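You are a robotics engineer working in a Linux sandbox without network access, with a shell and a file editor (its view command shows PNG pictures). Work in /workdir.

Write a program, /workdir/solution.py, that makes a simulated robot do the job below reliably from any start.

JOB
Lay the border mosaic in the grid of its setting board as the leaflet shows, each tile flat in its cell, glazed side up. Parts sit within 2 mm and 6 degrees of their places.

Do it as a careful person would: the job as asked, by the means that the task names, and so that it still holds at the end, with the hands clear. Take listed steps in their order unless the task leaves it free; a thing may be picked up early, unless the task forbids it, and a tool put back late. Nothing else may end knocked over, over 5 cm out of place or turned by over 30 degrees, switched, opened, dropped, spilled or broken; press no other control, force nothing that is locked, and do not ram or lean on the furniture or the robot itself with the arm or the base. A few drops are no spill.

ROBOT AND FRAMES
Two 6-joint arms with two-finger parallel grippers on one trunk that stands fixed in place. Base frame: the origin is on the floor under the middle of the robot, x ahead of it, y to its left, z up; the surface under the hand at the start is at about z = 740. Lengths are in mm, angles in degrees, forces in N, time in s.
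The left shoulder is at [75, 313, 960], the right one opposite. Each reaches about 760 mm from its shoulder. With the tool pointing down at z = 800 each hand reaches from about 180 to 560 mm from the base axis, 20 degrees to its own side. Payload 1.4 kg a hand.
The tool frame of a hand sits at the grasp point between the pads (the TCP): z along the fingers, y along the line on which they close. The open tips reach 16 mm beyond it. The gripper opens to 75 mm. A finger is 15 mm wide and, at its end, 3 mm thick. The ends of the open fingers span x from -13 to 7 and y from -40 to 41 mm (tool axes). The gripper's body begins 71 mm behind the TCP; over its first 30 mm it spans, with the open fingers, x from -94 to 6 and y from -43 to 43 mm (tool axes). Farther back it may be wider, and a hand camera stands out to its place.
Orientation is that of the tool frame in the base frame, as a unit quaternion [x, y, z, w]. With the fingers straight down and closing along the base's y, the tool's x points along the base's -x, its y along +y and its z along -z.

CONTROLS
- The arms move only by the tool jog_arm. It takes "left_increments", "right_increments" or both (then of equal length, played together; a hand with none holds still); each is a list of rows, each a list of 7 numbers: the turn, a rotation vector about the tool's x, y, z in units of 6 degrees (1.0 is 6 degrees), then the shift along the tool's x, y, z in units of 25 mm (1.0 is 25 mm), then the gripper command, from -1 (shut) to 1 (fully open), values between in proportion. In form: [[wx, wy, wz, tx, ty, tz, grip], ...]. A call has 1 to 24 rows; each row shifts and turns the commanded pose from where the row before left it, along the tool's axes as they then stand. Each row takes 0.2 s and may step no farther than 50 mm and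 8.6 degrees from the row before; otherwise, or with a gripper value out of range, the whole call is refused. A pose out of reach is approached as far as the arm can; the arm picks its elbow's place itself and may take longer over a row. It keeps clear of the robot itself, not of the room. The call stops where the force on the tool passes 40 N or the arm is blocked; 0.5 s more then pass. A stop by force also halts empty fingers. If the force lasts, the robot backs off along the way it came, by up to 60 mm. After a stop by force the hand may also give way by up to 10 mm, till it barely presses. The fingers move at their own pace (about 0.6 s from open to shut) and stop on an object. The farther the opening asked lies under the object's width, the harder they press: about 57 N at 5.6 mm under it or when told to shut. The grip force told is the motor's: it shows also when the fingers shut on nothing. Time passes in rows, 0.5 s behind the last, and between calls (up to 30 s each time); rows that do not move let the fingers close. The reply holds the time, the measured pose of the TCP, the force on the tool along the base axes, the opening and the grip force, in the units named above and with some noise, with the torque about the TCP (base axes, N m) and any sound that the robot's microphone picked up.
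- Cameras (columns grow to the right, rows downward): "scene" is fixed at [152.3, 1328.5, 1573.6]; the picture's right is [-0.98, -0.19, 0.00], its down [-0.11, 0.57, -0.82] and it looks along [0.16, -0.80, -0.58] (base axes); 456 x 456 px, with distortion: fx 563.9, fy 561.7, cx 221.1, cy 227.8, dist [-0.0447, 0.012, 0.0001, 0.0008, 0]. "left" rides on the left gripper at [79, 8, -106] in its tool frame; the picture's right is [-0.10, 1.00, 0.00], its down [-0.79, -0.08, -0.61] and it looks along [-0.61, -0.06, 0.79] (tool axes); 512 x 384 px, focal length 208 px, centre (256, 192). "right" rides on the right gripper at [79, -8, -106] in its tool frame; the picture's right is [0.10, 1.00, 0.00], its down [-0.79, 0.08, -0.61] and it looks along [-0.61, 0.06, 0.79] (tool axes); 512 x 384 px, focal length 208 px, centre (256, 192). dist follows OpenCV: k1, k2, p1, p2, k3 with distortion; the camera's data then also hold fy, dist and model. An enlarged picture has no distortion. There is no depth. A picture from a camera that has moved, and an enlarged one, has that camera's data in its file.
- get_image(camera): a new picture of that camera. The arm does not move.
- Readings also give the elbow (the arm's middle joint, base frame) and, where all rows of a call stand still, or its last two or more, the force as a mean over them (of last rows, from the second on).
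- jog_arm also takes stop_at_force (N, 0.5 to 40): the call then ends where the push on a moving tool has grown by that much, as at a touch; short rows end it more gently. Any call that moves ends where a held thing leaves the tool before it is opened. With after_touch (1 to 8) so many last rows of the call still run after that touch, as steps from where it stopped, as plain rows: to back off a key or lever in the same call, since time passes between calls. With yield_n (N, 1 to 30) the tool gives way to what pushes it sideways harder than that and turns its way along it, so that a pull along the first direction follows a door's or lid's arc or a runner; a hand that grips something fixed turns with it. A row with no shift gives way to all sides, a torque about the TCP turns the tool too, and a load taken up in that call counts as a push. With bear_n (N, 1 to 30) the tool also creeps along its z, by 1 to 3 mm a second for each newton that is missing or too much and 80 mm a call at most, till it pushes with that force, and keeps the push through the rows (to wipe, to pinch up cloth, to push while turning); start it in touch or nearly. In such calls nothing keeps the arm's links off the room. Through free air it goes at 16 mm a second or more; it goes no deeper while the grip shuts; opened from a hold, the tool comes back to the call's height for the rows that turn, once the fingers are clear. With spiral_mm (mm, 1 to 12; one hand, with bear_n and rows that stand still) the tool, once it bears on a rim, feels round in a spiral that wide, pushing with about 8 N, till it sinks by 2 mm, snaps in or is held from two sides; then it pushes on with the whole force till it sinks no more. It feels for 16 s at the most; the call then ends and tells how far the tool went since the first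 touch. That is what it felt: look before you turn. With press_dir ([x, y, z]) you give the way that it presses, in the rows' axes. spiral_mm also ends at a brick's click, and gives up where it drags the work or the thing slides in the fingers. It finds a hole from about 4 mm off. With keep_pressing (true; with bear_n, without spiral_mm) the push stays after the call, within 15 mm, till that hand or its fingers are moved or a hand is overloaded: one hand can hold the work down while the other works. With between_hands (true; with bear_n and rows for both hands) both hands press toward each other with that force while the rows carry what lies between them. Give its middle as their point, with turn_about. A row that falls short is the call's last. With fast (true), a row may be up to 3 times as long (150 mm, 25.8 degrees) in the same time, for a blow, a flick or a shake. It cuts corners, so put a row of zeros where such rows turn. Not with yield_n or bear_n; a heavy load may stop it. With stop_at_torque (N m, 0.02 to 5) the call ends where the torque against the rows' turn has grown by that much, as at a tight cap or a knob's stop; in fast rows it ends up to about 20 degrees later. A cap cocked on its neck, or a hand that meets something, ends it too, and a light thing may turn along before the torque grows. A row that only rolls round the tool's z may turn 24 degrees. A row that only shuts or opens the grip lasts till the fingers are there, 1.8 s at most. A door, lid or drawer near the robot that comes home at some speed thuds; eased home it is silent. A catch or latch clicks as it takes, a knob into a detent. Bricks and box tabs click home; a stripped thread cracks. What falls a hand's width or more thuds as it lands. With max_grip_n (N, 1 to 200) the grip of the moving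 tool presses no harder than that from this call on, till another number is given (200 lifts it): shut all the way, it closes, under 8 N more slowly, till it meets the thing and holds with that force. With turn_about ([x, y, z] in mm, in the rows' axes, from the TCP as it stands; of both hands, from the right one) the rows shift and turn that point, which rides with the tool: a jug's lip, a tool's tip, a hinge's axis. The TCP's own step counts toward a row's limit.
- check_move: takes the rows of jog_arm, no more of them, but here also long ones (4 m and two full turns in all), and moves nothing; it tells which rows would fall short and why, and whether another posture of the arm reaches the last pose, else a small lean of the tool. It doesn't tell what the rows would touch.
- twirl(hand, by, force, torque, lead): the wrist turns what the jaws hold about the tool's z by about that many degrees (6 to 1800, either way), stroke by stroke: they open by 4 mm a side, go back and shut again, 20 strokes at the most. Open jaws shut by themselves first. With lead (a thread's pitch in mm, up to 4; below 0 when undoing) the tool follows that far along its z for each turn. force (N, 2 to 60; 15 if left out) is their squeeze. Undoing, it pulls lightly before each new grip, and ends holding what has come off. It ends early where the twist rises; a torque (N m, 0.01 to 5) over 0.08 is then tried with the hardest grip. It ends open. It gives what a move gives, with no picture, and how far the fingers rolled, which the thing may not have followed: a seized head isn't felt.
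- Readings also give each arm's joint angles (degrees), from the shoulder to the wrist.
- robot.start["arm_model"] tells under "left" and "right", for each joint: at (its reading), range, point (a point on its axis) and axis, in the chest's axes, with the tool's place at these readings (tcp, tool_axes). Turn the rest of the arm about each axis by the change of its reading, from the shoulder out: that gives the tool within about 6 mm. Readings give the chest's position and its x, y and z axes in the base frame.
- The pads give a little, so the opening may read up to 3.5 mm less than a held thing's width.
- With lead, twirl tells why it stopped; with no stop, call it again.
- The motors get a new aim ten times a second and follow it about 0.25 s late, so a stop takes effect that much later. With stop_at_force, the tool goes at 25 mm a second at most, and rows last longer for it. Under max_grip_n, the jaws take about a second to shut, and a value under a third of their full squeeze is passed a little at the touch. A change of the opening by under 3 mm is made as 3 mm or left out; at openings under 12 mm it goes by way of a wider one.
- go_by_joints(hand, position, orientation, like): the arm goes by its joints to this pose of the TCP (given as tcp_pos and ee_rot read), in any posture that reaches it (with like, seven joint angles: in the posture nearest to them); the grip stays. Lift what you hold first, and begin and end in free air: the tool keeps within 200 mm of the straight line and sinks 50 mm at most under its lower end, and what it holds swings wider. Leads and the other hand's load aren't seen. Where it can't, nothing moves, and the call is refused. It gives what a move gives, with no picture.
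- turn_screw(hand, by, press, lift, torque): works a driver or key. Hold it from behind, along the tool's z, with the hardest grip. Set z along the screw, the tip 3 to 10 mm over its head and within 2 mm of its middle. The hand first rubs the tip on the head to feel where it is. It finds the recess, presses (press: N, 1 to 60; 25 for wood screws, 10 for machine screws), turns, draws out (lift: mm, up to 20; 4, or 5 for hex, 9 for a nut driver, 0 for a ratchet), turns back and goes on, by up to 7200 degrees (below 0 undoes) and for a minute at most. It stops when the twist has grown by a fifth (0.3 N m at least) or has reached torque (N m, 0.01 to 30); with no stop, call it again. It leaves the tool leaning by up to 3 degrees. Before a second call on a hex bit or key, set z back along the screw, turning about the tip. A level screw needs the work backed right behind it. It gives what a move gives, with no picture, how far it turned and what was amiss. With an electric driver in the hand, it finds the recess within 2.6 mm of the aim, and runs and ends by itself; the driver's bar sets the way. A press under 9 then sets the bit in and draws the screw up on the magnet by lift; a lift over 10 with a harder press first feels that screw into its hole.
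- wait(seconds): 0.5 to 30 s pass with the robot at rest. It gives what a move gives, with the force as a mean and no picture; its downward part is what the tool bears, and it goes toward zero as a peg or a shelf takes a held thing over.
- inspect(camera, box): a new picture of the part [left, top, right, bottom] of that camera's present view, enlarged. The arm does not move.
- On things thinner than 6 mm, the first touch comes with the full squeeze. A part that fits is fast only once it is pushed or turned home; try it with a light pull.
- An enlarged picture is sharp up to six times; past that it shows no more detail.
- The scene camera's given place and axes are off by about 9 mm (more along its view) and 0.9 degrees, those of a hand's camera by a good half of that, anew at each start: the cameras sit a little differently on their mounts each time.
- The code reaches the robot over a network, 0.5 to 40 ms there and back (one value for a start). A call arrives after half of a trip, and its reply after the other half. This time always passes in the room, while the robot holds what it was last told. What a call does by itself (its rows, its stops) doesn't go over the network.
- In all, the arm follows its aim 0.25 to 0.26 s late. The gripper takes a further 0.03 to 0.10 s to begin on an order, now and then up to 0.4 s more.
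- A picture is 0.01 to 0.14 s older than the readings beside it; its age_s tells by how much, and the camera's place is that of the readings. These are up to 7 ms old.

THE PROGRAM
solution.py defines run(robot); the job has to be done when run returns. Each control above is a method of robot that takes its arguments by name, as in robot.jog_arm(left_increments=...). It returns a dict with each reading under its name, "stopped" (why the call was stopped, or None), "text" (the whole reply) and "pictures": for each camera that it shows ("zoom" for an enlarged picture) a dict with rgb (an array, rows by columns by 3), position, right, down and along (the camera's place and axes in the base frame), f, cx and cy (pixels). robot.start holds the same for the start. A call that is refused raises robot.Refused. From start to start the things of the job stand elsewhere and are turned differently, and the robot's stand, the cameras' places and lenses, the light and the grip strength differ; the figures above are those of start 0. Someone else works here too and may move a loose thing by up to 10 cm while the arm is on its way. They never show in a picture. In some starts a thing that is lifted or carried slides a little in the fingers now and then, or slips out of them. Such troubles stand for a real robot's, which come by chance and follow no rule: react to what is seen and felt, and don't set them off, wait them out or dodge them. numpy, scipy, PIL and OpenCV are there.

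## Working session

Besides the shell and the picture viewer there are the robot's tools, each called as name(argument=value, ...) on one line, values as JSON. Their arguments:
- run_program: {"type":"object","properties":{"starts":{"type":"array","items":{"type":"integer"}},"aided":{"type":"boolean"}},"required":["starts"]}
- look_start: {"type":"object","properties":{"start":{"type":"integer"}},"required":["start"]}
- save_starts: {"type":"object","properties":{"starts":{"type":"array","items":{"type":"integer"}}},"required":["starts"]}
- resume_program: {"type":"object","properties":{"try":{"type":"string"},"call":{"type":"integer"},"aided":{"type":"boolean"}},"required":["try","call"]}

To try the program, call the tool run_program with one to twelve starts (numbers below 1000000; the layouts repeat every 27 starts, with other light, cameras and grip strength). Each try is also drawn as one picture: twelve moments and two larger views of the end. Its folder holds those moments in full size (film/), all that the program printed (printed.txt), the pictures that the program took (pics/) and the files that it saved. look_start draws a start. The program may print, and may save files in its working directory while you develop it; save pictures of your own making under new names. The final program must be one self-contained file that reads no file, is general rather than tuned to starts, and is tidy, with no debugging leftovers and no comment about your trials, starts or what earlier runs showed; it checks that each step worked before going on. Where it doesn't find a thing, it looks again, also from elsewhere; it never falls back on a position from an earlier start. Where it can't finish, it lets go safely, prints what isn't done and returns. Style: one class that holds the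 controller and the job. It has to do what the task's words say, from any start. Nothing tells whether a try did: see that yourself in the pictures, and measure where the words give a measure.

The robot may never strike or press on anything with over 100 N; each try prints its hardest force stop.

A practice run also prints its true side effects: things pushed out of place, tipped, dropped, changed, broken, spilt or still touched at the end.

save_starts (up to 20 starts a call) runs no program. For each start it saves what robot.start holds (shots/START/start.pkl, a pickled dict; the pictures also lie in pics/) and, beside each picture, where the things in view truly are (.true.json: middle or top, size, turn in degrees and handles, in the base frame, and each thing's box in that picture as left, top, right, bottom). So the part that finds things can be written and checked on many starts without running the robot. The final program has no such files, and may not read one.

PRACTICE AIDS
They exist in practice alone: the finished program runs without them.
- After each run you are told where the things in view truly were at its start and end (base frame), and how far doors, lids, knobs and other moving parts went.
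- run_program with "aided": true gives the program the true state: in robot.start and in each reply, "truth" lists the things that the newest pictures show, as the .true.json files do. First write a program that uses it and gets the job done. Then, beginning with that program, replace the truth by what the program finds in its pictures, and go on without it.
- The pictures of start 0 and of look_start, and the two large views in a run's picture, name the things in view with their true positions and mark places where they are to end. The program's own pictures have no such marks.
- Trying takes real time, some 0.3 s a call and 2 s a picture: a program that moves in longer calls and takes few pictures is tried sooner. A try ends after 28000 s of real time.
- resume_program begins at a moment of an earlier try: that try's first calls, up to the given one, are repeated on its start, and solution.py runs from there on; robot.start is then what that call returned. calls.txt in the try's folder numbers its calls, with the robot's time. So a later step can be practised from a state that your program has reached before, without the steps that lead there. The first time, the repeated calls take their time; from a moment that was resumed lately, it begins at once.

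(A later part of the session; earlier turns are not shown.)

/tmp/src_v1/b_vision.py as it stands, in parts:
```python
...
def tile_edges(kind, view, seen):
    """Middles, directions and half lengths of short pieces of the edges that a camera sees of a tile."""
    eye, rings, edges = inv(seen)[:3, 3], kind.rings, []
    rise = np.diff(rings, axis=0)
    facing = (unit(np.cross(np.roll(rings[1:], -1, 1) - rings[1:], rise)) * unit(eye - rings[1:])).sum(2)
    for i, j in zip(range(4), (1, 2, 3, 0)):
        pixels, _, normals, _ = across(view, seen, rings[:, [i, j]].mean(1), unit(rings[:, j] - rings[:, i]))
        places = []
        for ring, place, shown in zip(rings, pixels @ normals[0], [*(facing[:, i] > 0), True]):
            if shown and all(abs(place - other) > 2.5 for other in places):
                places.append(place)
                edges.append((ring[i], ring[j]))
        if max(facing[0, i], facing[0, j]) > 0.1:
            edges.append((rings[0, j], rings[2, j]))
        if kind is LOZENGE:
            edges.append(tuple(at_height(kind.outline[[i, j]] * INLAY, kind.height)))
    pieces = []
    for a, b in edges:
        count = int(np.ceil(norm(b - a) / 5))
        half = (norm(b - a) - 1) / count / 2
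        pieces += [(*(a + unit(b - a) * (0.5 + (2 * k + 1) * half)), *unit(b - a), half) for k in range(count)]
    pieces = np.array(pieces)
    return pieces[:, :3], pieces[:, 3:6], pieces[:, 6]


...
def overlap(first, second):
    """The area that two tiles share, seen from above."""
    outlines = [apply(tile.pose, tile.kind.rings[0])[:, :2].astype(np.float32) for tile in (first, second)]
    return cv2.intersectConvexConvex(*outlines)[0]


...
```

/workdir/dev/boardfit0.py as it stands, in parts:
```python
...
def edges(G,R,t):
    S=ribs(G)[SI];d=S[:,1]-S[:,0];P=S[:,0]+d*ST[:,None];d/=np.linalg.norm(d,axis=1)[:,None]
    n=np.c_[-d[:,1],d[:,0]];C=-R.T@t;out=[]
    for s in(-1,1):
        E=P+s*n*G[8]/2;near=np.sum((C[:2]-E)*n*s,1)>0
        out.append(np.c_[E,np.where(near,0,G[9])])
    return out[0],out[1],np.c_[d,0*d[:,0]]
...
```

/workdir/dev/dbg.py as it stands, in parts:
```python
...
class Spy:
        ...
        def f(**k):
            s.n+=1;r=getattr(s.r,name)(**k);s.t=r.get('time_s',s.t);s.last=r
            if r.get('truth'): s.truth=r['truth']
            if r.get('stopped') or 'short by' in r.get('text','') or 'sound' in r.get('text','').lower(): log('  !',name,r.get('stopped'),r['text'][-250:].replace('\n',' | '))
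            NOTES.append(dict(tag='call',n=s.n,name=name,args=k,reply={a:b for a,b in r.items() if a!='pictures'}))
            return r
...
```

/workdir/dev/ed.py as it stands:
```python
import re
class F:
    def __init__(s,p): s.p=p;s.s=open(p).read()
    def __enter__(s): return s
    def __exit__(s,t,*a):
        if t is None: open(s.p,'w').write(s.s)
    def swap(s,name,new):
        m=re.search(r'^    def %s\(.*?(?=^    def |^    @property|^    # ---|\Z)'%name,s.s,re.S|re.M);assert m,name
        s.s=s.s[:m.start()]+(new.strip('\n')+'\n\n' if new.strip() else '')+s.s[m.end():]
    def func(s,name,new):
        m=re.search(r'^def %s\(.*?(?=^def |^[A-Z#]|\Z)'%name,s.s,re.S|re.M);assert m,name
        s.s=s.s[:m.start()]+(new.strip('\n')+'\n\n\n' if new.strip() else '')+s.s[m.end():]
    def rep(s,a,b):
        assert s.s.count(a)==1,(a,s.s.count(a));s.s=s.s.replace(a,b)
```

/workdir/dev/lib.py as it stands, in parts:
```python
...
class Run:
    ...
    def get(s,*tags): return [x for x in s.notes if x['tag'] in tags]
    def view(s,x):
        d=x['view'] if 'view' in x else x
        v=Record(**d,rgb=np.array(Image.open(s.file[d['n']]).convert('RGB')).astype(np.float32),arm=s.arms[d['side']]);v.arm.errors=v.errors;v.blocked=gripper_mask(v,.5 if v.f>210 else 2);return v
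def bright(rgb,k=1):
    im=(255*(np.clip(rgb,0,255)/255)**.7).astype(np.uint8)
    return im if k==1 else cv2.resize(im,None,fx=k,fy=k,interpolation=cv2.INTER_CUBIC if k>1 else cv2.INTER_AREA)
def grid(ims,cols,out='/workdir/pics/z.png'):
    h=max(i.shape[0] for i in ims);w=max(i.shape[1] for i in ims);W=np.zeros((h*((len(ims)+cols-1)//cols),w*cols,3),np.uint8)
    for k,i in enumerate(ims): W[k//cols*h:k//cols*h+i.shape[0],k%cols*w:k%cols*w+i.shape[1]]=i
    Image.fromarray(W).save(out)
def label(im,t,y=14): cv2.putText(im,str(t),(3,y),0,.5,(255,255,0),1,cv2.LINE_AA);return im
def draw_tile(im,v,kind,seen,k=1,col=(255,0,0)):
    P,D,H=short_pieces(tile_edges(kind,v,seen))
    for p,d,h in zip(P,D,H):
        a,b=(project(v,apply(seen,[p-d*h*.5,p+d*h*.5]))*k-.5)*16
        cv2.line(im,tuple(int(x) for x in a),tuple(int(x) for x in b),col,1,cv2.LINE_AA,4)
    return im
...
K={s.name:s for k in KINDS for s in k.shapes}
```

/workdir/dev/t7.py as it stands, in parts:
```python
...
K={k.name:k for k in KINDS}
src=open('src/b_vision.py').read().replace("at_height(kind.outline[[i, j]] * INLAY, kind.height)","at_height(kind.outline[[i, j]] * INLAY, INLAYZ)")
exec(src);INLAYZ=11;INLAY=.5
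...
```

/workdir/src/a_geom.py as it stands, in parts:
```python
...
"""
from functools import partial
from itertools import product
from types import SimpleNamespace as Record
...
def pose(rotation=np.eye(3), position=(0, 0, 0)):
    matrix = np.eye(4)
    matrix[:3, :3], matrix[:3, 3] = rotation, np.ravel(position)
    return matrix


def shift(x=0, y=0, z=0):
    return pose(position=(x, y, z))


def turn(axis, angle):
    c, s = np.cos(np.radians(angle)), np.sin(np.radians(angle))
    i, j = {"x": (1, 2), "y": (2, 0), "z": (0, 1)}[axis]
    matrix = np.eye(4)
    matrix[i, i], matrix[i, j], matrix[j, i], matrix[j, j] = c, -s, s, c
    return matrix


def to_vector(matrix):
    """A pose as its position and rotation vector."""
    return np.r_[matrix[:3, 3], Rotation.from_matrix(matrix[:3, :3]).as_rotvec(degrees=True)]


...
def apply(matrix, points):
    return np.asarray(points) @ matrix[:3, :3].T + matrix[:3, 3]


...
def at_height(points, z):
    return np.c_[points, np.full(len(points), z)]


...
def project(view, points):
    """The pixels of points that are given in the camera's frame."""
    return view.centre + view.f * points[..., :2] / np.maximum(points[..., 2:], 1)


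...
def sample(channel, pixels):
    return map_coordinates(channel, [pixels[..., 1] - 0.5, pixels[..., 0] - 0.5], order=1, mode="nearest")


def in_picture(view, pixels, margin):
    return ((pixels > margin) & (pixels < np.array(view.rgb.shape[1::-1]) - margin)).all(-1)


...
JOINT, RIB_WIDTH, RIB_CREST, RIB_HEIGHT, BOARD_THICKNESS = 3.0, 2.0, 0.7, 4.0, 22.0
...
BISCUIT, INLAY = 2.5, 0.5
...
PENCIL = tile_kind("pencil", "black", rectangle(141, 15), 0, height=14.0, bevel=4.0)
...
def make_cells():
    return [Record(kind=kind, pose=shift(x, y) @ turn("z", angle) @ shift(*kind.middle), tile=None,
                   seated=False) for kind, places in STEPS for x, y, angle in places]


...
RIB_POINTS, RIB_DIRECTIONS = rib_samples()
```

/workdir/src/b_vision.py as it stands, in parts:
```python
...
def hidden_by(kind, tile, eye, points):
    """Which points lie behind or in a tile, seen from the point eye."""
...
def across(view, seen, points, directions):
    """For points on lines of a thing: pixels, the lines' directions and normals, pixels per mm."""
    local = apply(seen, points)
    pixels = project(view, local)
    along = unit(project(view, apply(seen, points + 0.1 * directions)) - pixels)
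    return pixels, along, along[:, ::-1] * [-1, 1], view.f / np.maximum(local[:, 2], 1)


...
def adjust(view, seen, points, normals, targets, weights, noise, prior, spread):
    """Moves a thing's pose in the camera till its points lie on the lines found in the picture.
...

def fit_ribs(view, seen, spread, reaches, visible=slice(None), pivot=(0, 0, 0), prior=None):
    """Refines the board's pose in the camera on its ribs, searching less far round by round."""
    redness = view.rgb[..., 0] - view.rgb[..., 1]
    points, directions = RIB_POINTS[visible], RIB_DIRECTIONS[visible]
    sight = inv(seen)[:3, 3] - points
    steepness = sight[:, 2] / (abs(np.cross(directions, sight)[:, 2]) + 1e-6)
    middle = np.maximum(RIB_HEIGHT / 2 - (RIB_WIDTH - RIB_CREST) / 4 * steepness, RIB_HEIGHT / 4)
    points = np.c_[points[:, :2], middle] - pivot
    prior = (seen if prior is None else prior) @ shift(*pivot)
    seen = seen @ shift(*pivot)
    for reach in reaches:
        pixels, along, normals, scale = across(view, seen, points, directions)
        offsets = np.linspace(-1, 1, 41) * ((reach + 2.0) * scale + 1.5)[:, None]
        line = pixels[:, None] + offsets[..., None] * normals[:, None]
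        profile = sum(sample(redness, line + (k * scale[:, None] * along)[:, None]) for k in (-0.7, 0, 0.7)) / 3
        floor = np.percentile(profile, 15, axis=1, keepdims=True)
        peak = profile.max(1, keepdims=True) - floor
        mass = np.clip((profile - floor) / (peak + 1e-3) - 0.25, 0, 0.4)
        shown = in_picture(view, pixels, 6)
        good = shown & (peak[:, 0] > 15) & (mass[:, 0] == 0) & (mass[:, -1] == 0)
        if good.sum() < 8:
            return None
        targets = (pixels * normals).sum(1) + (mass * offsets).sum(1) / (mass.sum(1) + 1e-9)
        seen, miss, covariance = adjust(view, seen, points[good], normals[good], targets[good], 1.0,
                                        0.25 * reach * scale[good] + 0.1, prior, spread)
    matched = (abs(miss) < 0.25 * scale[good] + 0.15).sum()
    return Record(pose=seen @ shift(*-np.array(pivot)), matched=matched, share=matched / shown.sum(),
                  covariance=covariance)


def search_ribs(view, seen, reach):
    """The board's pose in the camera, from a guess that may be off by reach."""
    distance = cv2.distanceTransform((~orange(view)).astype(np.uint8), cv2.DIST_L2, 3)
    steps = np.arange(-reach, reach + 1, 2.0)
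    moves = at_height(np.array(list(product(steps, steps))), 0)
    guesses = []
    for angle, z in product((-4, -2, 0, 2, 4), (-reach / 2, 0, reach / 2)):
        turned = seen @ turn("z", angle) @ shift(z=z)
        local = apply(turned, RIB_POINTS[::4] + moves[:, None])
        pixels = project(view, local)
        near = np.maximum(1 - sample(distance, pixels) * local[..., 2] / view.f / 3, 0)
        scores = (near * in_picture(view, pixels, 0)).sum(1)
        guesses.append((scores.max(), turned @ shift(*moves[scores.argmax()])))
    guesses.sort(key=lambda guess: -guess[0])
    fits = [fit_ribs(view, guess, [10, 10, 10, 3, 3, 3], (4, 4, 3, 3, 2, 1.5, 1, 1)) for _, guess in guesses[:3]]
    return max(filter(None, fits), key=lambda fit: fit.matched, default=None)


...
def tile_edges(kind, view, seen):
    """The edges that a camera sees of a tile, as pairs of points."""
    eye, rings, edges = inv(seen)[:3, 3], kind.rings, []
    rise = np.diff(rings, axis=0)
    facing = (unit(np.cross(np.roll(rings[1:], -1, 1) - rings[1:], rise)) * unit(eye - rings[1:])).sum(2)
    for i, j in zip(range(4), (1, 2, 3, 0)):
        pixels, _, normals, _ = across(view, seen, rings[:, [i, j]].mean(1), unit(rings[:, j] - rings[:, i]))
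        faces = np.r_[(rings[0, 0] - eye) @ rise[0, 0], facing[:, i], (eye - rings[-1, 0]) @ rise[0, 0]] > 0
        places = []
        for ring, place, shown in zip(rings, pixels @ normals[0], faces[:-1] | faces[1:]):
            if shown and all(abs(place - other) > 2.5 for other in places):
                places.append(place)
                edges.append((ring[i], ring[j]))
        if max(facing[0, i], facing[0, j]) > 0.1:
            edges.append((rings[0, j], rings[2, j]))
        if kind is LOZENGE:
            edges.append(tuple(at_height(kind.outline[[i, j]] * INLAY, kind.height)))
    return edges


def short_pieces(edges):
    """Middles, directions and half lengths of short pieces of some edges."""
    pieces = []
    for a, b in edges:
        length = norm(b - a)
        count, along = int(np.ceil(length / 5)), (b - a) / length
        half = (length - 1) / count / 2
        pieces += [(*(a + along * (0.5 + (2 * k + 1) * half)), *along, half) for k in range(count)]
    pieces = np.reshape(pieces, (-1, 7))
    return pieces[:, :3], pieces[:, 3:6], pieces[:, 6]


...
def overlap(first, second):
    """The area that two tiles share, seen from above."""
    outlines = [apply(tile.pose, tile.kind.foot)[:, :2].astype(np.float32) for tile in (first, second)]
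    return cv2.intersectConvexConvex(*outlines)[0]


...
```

```bash
cd /workdir && cp /tmp/src_v1/b_vision.py src/b_vision.py && python3 - <<'E'
exec(open('dev/ed.py').read())
with F('src/a_geom.py') as f:
    f.rep("from functools import partial\n","")
with F('src/b_vision.py') as f:
    f.rep('''        places = []
        for ring, place, shown in zip(rings, pixels @ normals[0], [*(facing[:, i] > 0), True]):''','''        faces = np.r_[(rings[0, 0] - eye) @ rise[0, 0], facing[:, i], (eye - rings[-1, 0]) @ rise[0, 0]] > 0
        places = []
        for ring, place, shown in zip(rings, pixels @ normals[0], faces[:-1] | faces[1:]):''')
    f.rep('''            edges.append(tuple(at_height(kind.outline[[i, j]] * INLAY, kind.height)))
    pieces = []
''','''            edges.append(tuple(at_height(kind.outline[[i, j]] * INLAY, kind.height)))
    return short_pieces(edges)


def short_pieces(edges):
    pieces = []
''')
    f.rep("    pieces = np.array(pieces)\n","    pieces = np.reshape(pieces, (-1, 7))\n")
    f.rep("apply(tile.pose, tile.kind.rings[0])[:, :2]","apply(tile.pose, tile.kind.foot)[:, :2]")
    f.func('fit_ribs','''
def rib_middles(view, profile, offsets):
    """In profiles across ribs: the offsets of their middles, and which profiles show one."""
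    redness = profile[0] - profile[1]
    floor = np.percentile(redness, 15, axis=1, keepdims=True)
    peak = redness.max(1, keepdims=True) - floor
    mass = np.clip((redness - floor) / (peak + 1e-3) - 0.25, 0, 0.4)
    return (mass * offsets).sum(1) / (mass.sum(1) + 1e-9), (peak[:, 0] > 15) & (mass[:, 0] + mass[:, -1] == 0)


def brinks(view, profile, offsets):
    """In profiles out of the faces of tiles: the offsets at which they darken most, and which profiles do so."""
    fall = -gaussian_filter1d(profile[1] + profile[2], 1.0, axis=1, order=1, mode="nearest")
    mass = np.maximum(fall - 0.7 * fall.max(1, keepdims=True), 0)
    mass *= abs(np.arange(fall.shape[1]) - fall.argmax(1)[:, None]) < 4
    return (mass * offsets).sum(1) / (mass.sum(1) + 1e-9), (fall.max(1) > 3) & (mass[:, 0] + mass[:, -1] == 0)


def fit_board(view, seen, spread, reaches, visible=slice(None), pivot=(0, 0, 0), rims=np.zeros((2, 0, 3))):
    """Refines the board's pose in the camera on its ribs and the rims of laid tiles, searching ever less far."""
    points, directions = RIB_POINTS[visible], RIB_DIRECTIONS[visible]
    sight = inv(seen)[:3, 3] - points
    steepness = sight[:, 2] / (abs(np.cross(directions, sight)[:, 2]) + 1e-6)
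    middle = np.maximum(RIB_HEIGHT / 2 - (RIB_WIDTH - RIB_CREST) / 4 * steepness, RIB_HEIGHT / 4)
    points, directions = np.r_[np.c_[points[:, :2], middle], rims[0]] - pivot, np.r_[directions, rims[1]]
    is_rib = np.arange(len(points)) < len(middle)
    prior = seen = seen @ shift(*pivot)
    for reach in reaches:
        pixels, along, normals, scale = across(view, seen, points, directions)
        offsets = np.linspace(-1, 1, 41) * ((reach + 1.0 + is_rib) * scale + 1.5)[:, None]
        line = pixels[:, None] + offsets[..., None] * normals[:, None]
        profile = [sum(sample(view.rgb[..., c], line + (k * scale[:, None] * along)[:, None])
                       for k in (-0.7, 0, 0.7)) / 3 for c in range(3)]
        places, good = np.where(is_rib, rib_middles(profile, offsets), brinks(profile, offsets))
        shown = in_picture(view, pixels, 6)
        good = shown & (good > 0)
        if good.sum() < 8:
            return None
        seen, miss, covariance = adjust(view, seen, points[good], normals[good], ((pixels * normals).sum(1) + places)[good], 1.0,
                                        (0.25 * reach + 0.15 * ~is_rib[good]) * scale[good] + 0.1, prior, spread)
    matched = (abs(miss) < 0.25 * scale[good] + 0.15).sum()
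    return Record(pose=seen @ shift(*-np.array(pivot)), matched=matched, share=matched / shown.sum(),
                  covariance=covariance, miss=miss / scale[good], used=np.flatnonzero(good))
'''.replace("(view, profile, offsets)","(profile, offsets)"))
    f.rep("fits = [fit_ribs(","fits = [fit_board(")
E
sed -i 's/    P,D,H=short_pieces(tile_edges(kind,v,seen))/    P,D,H=tile_edges(kind,v,seen)/' dev/lib.py
cat > dev/t23.py <<'E'
exec(open('dev/lib.py').read())
R=Run(sys.argv[1]);cells=make_cells()
def settle(kind,t,shrink):
    c=min((c.pose@turn('z',a) for c in cells if c.kind is kind for a in kind.turns),key=lambda p:norm(to_vector(inv(p)@t)))
    d=to_vector(inv(c)@t);return c@shift(*np.clip(d[:2],-.5,.5)*shrink,-.8)
seen_n=set();ims=[];ST=[]
for x in R.get('register'):
    if len(x['laid'])<6 or x['ribs'] is None: continue
    key=(len(x['laid']),x['n']//50)
    if key in seen_n and str(x['n']) not in sys.argv: continue
    seen_n.add(key)
    v=R.view(x);board=x['board'];seen=inv(v.eye)@board;piv=x['cell'][:3,3];PV=shift(*piv)
    laid=[(K[k],settle(K[k],t,.8)) for k,t in x['laid']]
    E=[]
    for k,t in laid:
        if k.colour!='black':
            r=apply(t,k.rings[3]);E+=list(zip(r,np.roll(r,-1,0)))
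    P,D,_=short_pieces(E);ok=sample(v.blocked,project(v,apply(seen,P)))==0
    for k,t in [(K[x['kind']],inv(board)@x['tile'])]+[l for l in laid if l[0] is PENCIL]:
        for s in (-1,1): ok&=~hidden_by(k,t,inv(seen)[:3,3],P+s*np.cross(D,[0,0,1]))
    P,D=P[ok],D[ok];sp=[2,2,1.5,.35,.35,.5];re=(4,3,2,1,1)
    a=fit_board(v,seen,sp,re,x['visible'],piv);b=fit_board(v,seen,sp,re,x['visible']&False,piv,(P,D));c=fit_board(v,seen,sp,re,x['visible'],piv,(P,D))
    g=lambda f:to_vector(inv(seen@PV)@f.pose@PV)[[0,1,2,5]] if f else np.zeros(4)
    print(x['n'],x['kind'][:6],len(laid),'ribs',a.matched,g(a),'| tiles',b and b.matched,b and round(b.share,2),g(b)-g(a),'| both',c.matched,g(c)-g(a))
    if b and a.matched>70 and b.matched>25: ST.append(g(b)-g(a))
    if str(x['n']) in sys.argv:
        k=2;im=bright(v.rgb,k)
        for p in project(v,apply(c.pose,np.r_[RIB_POINTS[x['visible']],P][c.used]))*k: cv2.circle(im,(int(p[0]),int(p[1])),1,(255,0,0),-1)
        ims.append(label(im,x['n']))
print(np.mean(ST,0),np.std(ST,0))
if ims: grid(ims,2)
E
python3 dev/t23.py 019_start4 1450 1610 1903 1566| cut -c1-190
```

```text
638 yellow 6 ribs 125 [-0.55 -1.23 -0.76 -0.13] | tiles 19 0.76 [-1.11 -0.27  1.07  0.16] | both 143 [ 0.01 -0.01  0.02 -0.01]
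650 yellow 6 ribs 130 [-1.14 -1.1  -0.96  0.07] | tiles 27 0.93 [-0.97 -0.08  0.59 -0.01] | both 152 [ 0.   -0.01  0.12 -0.08]
701 yellow 7 ribs 232 [ 0.77 -1.5   0.53 -0.01] | tiles 40 0.87 [0.09 0.14 0.13 0.08] | both 273 [ 0.03  0.02 -0.03  0.02]
761 yellow 8 ribs 160 [ 0.27 -0.8   0.25 -0.13] | tiles 51 0.7 [ 0.04  0.3  -0.43  0.34] | both 211 [-0.01  0.02 -0.12  0.  ]
806 yellow 8 ribs 162 [-0.1  -0.93 -0.01 -0.12] | tiles 51 0.71 [ 0.07  0.28 -0.12  0.32] | both 210 [ 0.   -0.    0.01  0.  ]
852 yellow 8 ribs 186 [-0.74 -0.14 -0.22  0.01] | tiles 52 0.71 [0.09 0.02 0.01 0.07] | both 235 [ 0.01 -0.    0.02 -0.  ]
911 yellow 9 ribs 170 [ 0.46 -1.03  1.64  0.09] | tiles 70 0.93 [-0.25  0.11  0.06  0.02] | both 234 [-0.02  0.02 -0.09  0.  ]
950 yellow 9 ribs 201 [ 0.78 -1.02  1.05  0.06] | tiles 66 0.9 [-0.05  0.05 -0.05  0.08] | both 266 [ 0.    0.   -0.01  0.01]
967 wide b 10 ribs 60 [-1.34 -0.3  -0.25 -0.07] | tiles None None [1.34 0.3  0.25 0.07] | both 65 [0.   0.01 0.   0.01]
1005 wide b 10 ribs 47 [-1.78 -0.71 -0.14 -0.01] | tiles 12 0.8 [ 0.61  0.01 -0.21  0.09] | both 57 [ 0.01 -0.    0.02  0.02]
1057 wide b 10 ribs 46 [-2.45 -0.68 -0.23 -0.03] | tiles 10 0.77 [ 0.95 -0.1  -0.49  0.1 ] | both 53 [ 0.01 -0.    0.01  0.02]
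1125 wide b 11 ribs 166 [-0.35 -0.77  0.75  0.06] | tiles 51 0.93 [0.07 0.1  0.26 0.05] | both 215 [ 0.03 -0.   -0.06  0.  ]
1154 wide b 11 ribs 157 [ 0.65 -2.23  0.98 -0.19] | tiles 57 0.9 [0.14 0.03 0.01 0.01] | both 214 [ 0.05  0.   -0.1  -0.  ]
1183 narrow 12 ribs 92 [ 0.56 -1.26  1.34  0.12] | tiles 66 0.94 [ 0.03  0.18 -0.2  -0.  ] | both 158 [ 0.04  0.04 -0.02 -0.02]
1205 narrow 12 ribs 74 [ 1.47 -2.56  1.18 -0.03] | tiles 64 0.94 [0.21 0.21 0.08 0.1 ] | both 137 [ 0.11  0.04  0.03 -0.05]
1252 narrow 13 ribs 103 [ 1.13 -0.62  0.31  0.03] | tiles 91 0.69 [-1.22  0.15 -0.44  0.09] | both 189 [-1.37  0.03 -0.13  0.  ]
1323 narrow 14 ribs 145 [ 0.33 -1.28 -0.24 -0.09] | tiles 164 0.85 [-0.01  0.01  0.08  0.01] | both 306 [-0.01 -0.    0.03  0.  ]
1354 narrow 14 ribs 130 [ 0.68 -0.79  0.18 -0.07] | tiles 160 0.9 [-0.04  0.09  0.01  0.04] | both 288 [-0.03  0.05  0.03  0.02]
1426 narrow 15 ribs 93 [-0.01 -1.42  2.22 -0.03] | tiles 96 0.73 [ 1.02 -0.01 -0.37 -0.03] | both 189 [ 1.01  0.   -0.04  0.  ]
1450 narrow 15 ribs 93 [ 1.58 -2.05  3.16 -0.01] | tiles 78 0.6 [-1.11 -0.19 -1.02 -0.13] | both 173 [-1.39 -0.01 -0.04  0.01]
1502 narrow 15 ribs 98 [ 2.55 -2.53  3.02 -0.14] | tiles 76 0.58 [-1.09 -0.24 -1.33 -0.2 ] | both 163 [-1.35 -0.02 -0.09  0.  ]
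1559 pencil 16 ribs 56 [-0.88 -1.    0.48 -0.05] | tiles 110 0.77 [ 0.4   0.19 -0.17  0.28] | both 156 [0.01 0.01 0.25 0.09]
1566 pencil 16 ribs 47 [-0.67 -1.01 -0.38 -0.15] | tiles 108 0.8 [ 0.35 -0.19  0.48  0.29] | both 159 [-0.04 -0.37  0.89  0.13]
1597 pencil 17 ribs 26 [ 0.   -0.66  0.01  0.13] | tiles 94 0.76 [-0.14 -1.03  0.71 -0.38] | both 91 [ 0.07 -0.71  1.31 -0.64]
1610 pencil 17 ribs 25 [-0.   -1.08 -0.   -0.26] | tiles 98 0.79 [-0.07 -0.53  0.81  0.07] | both 104 [ 0.07 -0.16  1.55 -0.09]
1650 pencil 17 ribs 28 [-1.46 -0.99  0.13 -0.07] | tiles 97 0.78 [ 0.71 -0.62  0.32 -0.04] | both 101 [ 0.8  -0.21  1.13 -0.15]
1703 pencil 17 ribs 17 [-0.   -0.46 -0.01 -0.09] | tiles 102 0.8 [-0.21 -1.23  0.77 -0.05] | both 102 [-0.21 -1.22  0.8  -0.05]
1753 pencil 17 ribs 16 [-1.56 -0.94  0.15 -0.18] | tiles 129 0.87 [ 1.1   0.17 -1.48  0.14] | both 130 [ 1.14  0.1  -1.51  0.03]
1787 pencil 18 ribs 44 [ 0.01 -2.91  1.83  0.18] | tiles 141 0.87 [ 1.95  0.68 -1.06 -0.24] | both 163 [ 1.98  0.65 -0.99 -0.22]
1805 pencil 18 ribs 28 [ 0.   -0.99 -0.29  0.19] | tiles 158 0.91 [ 1.38 -0.88  1.32 -0.15] | both 180 [ 1.46 -0.89  1.33 -0.12]
1853 pencil 18 ribs 36 [ 0.01 -2.66  1.8   0.22] | tiles 143 0.85 [ 1.44  0.8  -0.97 -0.18] | both 170 [ 1.46  0.76 -0.89 -0.19]
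1903 pencil 18 ribs 55 [-0.59 -3.2   2.21  0.23] | tiles 185 0.88 [ 2.7   1.14 -1.08 -0.18] | both 223 [ 2.67  1.03 -0.92 -0.26]
1954 pencil 18 ribs 43 [ 0.02 -2.13  0.63  0.34] | tiles 190 0.89 [ 1.51  0.06  0.27 -0.18] | both 231 [ 1.54 -0.02  0.37 -0.23]
2008 pencil 18 ribs 51 [ 0.42 -1.98  1.91  0.48] | tiles 187 0.89 [ 0.68  1.01 -0.98 -0.19] | both 230 [ 0.75  0.95 -0.93 -0.23]
2061 pencil 18 ribs 57 [ 0.07 -0.61 -0.15  0.13] | tiles 55 0.93 [0.09 0.47 1.03 0.09] | both 101 [ 0.07 -0.48  0.99 -0.07]
2110 pencil 18 ribs 94 [ 0.85 -2.14  2.43 -0.09] | tiles 127 0.77 [ 0.01  0.57 -0.98  0.14] | both 200 [-0.03  0.22 -0.12  0.05]
2154 pencil 18 ribs 58 [-0.01 -0.74 -0.22  0.15] | tiles 56 1.0 [ 0.01 -0.15  0.89  0.25] | both 106 [-0.08 -0.43  0.85 -0.04]
2204 pencil 18 ribs 83 [ 0.57 -1.96  2.52  0.03] | tiles 124 0.73 [-0.19  0.44 -0.98 -0.11] | both 182 [-0.03  0.04 -0.48  0.06]
2251 pencil 18 ribs 56 [ 0.46 -0.77 -0.09  0.16] | tiles 54 0.98 [-0.01 -0.2   1.02  0.22] | both 106 [-0.09 -0.48  0.97 -0.04]
[-0.17  0.11 -0.25  0.05] [0.54 0.19 0.49 0.13]
```

```bash
cd /workdir && wc -l src/* && cat src/a_geom.py
```

```text
  202 src/a_geom.py
  378 src/b_vision.py
  188 src/c_arm.py
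  775 src/d_ctrl.py
 1543 total
"""Lays the border mosaic into the grid of its setting board.

Lengths are in mm and angles in degrees. Poses are 4 x 4 matrices. The frame of a tile sits in the
middle of its underside; that of the board in the middle of its grid, with x along it and z up.
"""
from itertools import product
from types import SimpleNamespace as Record

import cv2
import numpy as np
from numpy.linalg import inv, norm
from scipy.ndimage import gaussian_filter1d, map_coordinates, maximum_filter1d
from scipy.optimize import least_squares
from scipy.spatial.transform import Rotation


# ------------------------------------------------------------------------------------ geometry

def pose(rotation=np.eye(3), position=(0, 0, 0)):
    matrix = np.eye(4)
    matrix[:3, :3], matrix[:3, 3] = rotation, np.ravel(position)
    return matrix


def shift(x=0, y=0, z=0):
    return pose(position=(x, y, z))


def turn(axis, angle):
    c, s = np.cos(np.radians(angle)), np.sin(np.radians(angle))
    i, j = {"x": (1, 2), "y": (2, 0), "z": (0, 1)}[axis]
    matrix = np.eye(4)
    matrix[i, i], matrix[i, j], matrix[j, i], matrix[j, j] = c, -s, s, c
    return matrix


def to_vector(matrix):
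    """A pose as its position and rotation vector."""
    return np.r_[matrix[:3, 3], Rotation.from_matrix(matrix[:3, :3]).as_rotvec(degrees=True)]


def from_vector(vector):
    return pose(cv2.Rodrigues(np.radians(vector[3:]))[0], vector[:3])


def apply(matrix, points):
    return np.asarray(points) @ matrix[:3, :3].T + matrix[:3, 3]


def unit(vectors):
    return vectors / (norm(vectors, axis=-1, keepdims=True) + 1e-12)


def heading(vector):
    return np.degrees(np.arctan2(vector[1], vector[0]))


def slope(matrix):
    """The angle between a frame's z and the vertical."""
    return np.degrees(np.arccos(np.clip(matrix[2, 2], -1, 1)))


def level(matrix, z):
    """The frame laid flat at height z."""
    return shift(*matrix[:2, 3], z) @ turn("z", heading(matrix[:, 0]))


def at_height(points, z):
    return np.c_[points, np.full(len(points), z)]


def outward(outline):
    """The outward normals of the sides of a counter-clockwise outline."""
    along = unit(np.roll(outline, -1, 0) - outline)
    return np.c_[along[:, 1], -along[:, 0]]


def inset(outline, margin):
    after = outward(outline)
    before = np.roll(after, 1, 0)
    return outline - margin * (before + after) / (1 + (before * after).sum(1))[:, None]


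def rectangle(length, width):
    return np.array([[-1, -1], [1, -1], [1, 1], [-1, 1]]) * [length / 2, width / 2]


def project(view, points):
    """The pixels of points that are given in the camera's frame."""
    return view.centre + view.f * points[..., :2] / np.maximum(points[..., 2:], 1)


def backproject(view, eye, pixels, z):
    """Where the rays through these pixels meet the height z."""
    rays = at_height((np.reshape(pixels, (-1, 2)) - view.centre) / view.f, 1) @ eye[:3, :3].T
    return eye[:3, 3] + rays * ((z - eye[2, 3]) / np.minimum(rays[:, 2], -1e-3))[:, None]


def sample(channel, pixels):
    return map_coordinates(channel, [pixels[..., 1] - 0.5, pixels[..., 0] - 0.5], order=1, mode="nearest")


def in_picture(view, pixels, margin):
    return ((pixels > margin) & (pixels < np.array(view.rgb.shape[1::-1]) - margin)).all(-1)


# ------------------------------------------------------------------------------------ the mosaic

JOINT, RIB_WIDTH, RIB_CREST, RIB_HEIGHT, BOARD_THICKNESS = 3.0, 2.0, 0.7, 4.0, 22.0
GRID, BOARD = (282.0, 97.0), (322.0, 137.0)
BISCUIT, INLAY = 2.5, 0.5


def make_shape(name, colour, rings, outline, shallow, turns):
    """A tile as it lies on one of its faces: rings round its body, and the outline that it covers."""
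    return Record(name=name, colour=colour, rings=rings, outline=outline, shallow=shallow, turns=turns,
                  height=rings[..., 2].max(), radius=norm(outline, axis=1).max(), foot=at_height(outline, 0),
                  rim=at_height(np.linspace(outline, np.roll(outline, 1, 0), 6, endpoint=False).reshape(-1, 2), 0))


def turned_over(kind, side, angle):
    """A tile rolled over one of its sides by 90 or 180 degrees; rolling about its x brings it back."""
    rings = apply(turn("x", -angle) @ turn("z", 90 - heading(outward(kind.outline)[side])), kind.rings)
    low, high = rings.min((0, 1)), rings.max((0, 1))
    if angle == 90:
        rings = rings - np.r_[(low + high)[:2] / 2, low[2]]
        shape = make_shape(kind.name + " on its side", kind.colour, rings, rectangle(*(high - low)[:2]), 6.5, (0,))
        shape.bare = np.linspace(*(rings[0] + rings[1])[np.argsort(rings[0, :, 2])[-2:]] / 2, 24)[2:-2]
    else:
        rings = rings - [0, 0, low[2]]
        shape = make_shape(kind.name + " upside down", "yellow", rings, rings[0, ::-1, :2], 6.5, kind.turns)
        shape.bare = shape.rim * 0.7 + [0, 0, shape.height]
    shape.upright = kind
    return shape


def tile_kind(name, colour, cell, side, height=11.0, bevel=0.8, turns=(0, 180)):
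    """A kind of tile, from the middle lines of the ribs round its cell and a side on which it can stand."""
    cell = np.array(cell, float)
    outline = inset(cell, JOINT / 2)
    moments = cv2.moments(outline.astype(np.float32))
    middle = np.array([moments["m10"], moments["m01"]]) / moments["m00"]
    outline = outline - middle
    rings = np.array([at_height(inset(outline, margin), z) for margin, z in
                      ((0, 0), (0, BISCUIT), (0, height - bevel), (0.3 * bevel, height - 0.3 * bevel),
                       (bevel, height))])
    kind = make_shape(name, colour, rings, outline, min(height - bevel - 3, 6.5), turns)
    kind.cell, kind.middle, kind.upright = cell - middle, middle, kind
    kind.shapes = [kind, turned_over(kind, side, 90), turned_over(kind, side, 180)]
    return kind


LOZENGE = tile_kind("lozenge", "black", [(24, 0), (0, 33.5), (-24, 0), (0, -33.5)], 0)
WHITE = tile_kind("white corner", "white", [(24, 0), (0, -33.5), (38, -33.5), (38, 0)], 2, turns=(0,))
YELLOW = tile_kind("yellow corner", "yellow", [(24, 0), (38, 0), (38, 33.5), (0, 33.5)], 1, turns=(0,))
WIDE = tile_kind("wide bar", "blue", rectangle(27, 67), 1)
NARROW = tile_kind("narrow bar", "grey", rectangle(19, 67), 1)
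PENCIL = tile_kind("pencil", "black", rectangle(141, 15), 0, height=14.0, bevel=4.0)

# The leaflet's steps in their order: the kind of tile, and x, y and turn of each of its cells.
STEPS = [(LOZENGE, [(-76, 0, 0), (65, 0, 0)]),
         (WHITE, list(product((-76, 65), [0], (0, 180)))),
         (YELLOW, list(product((-76, 65), [0], (0, 180)))),
         (WIDE, [(-127.5, 0, 0), (13.5, 0, 0)]),
         (NARROW, [(-28.5, 0, 0), (-9.5, 0, 0), (112.5, 0, 0), (131.5, 0, 0)]),
         (PENCIL, list(product((-70.5, 70.5), (-41, 41), [0])))]
KINDS = [kind for kind, _ in STEPS]


def make_cells():
    return [Record(kind=kind, pose=shift(x, y) @ turn("z", angle) @ shift(*kind.middle), tile=None,
                   seated=False) for kind, places in STEPS for x, y, angle in places]


def nearest_target(cell):
    """Of the poses in which a tile fits its cell, the one nearest to that of the tile there."""
    return min((cell.pose @ turn("z", angle) for angle in cell.kind.turns),
               key=lambda target: norm(to_vector(inv(cell.tile) @ target)[3:]))


def rib_samples():
    """Points on the middle lines of the ribs, away from crossings, and the ribs' directions."""
    points, directions = [], []
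    for cell in make_cells():
        corners = apply(cell.pose, at_height(cell.kind.cell, RIB_HEIGHT / 4))
        for a, b in zip(corners, np.roll(corners, -1, 0)):
            for distance in np.arange(0, norm(b - a), 0.5):
                points.append(a + unit(b - a) * distance)
                directions.append(unit(b - a))
    points, directions = np.array(points), np.array(directions)
    free, kept = np.ones(len(points), bool), []
    for i in range(len(points)):
        if free[i]:
            distance = norm(points - points[i], axis=1)
            if (abs(directions[distance < 4] @ directions[i]) > 0.99).all():
                kept.append(i)
                free &= distance > 2.4
    return points[kept], directions[kept]


RIB_POINTS, RIB_DIRECTIONS = rib_samples()
```

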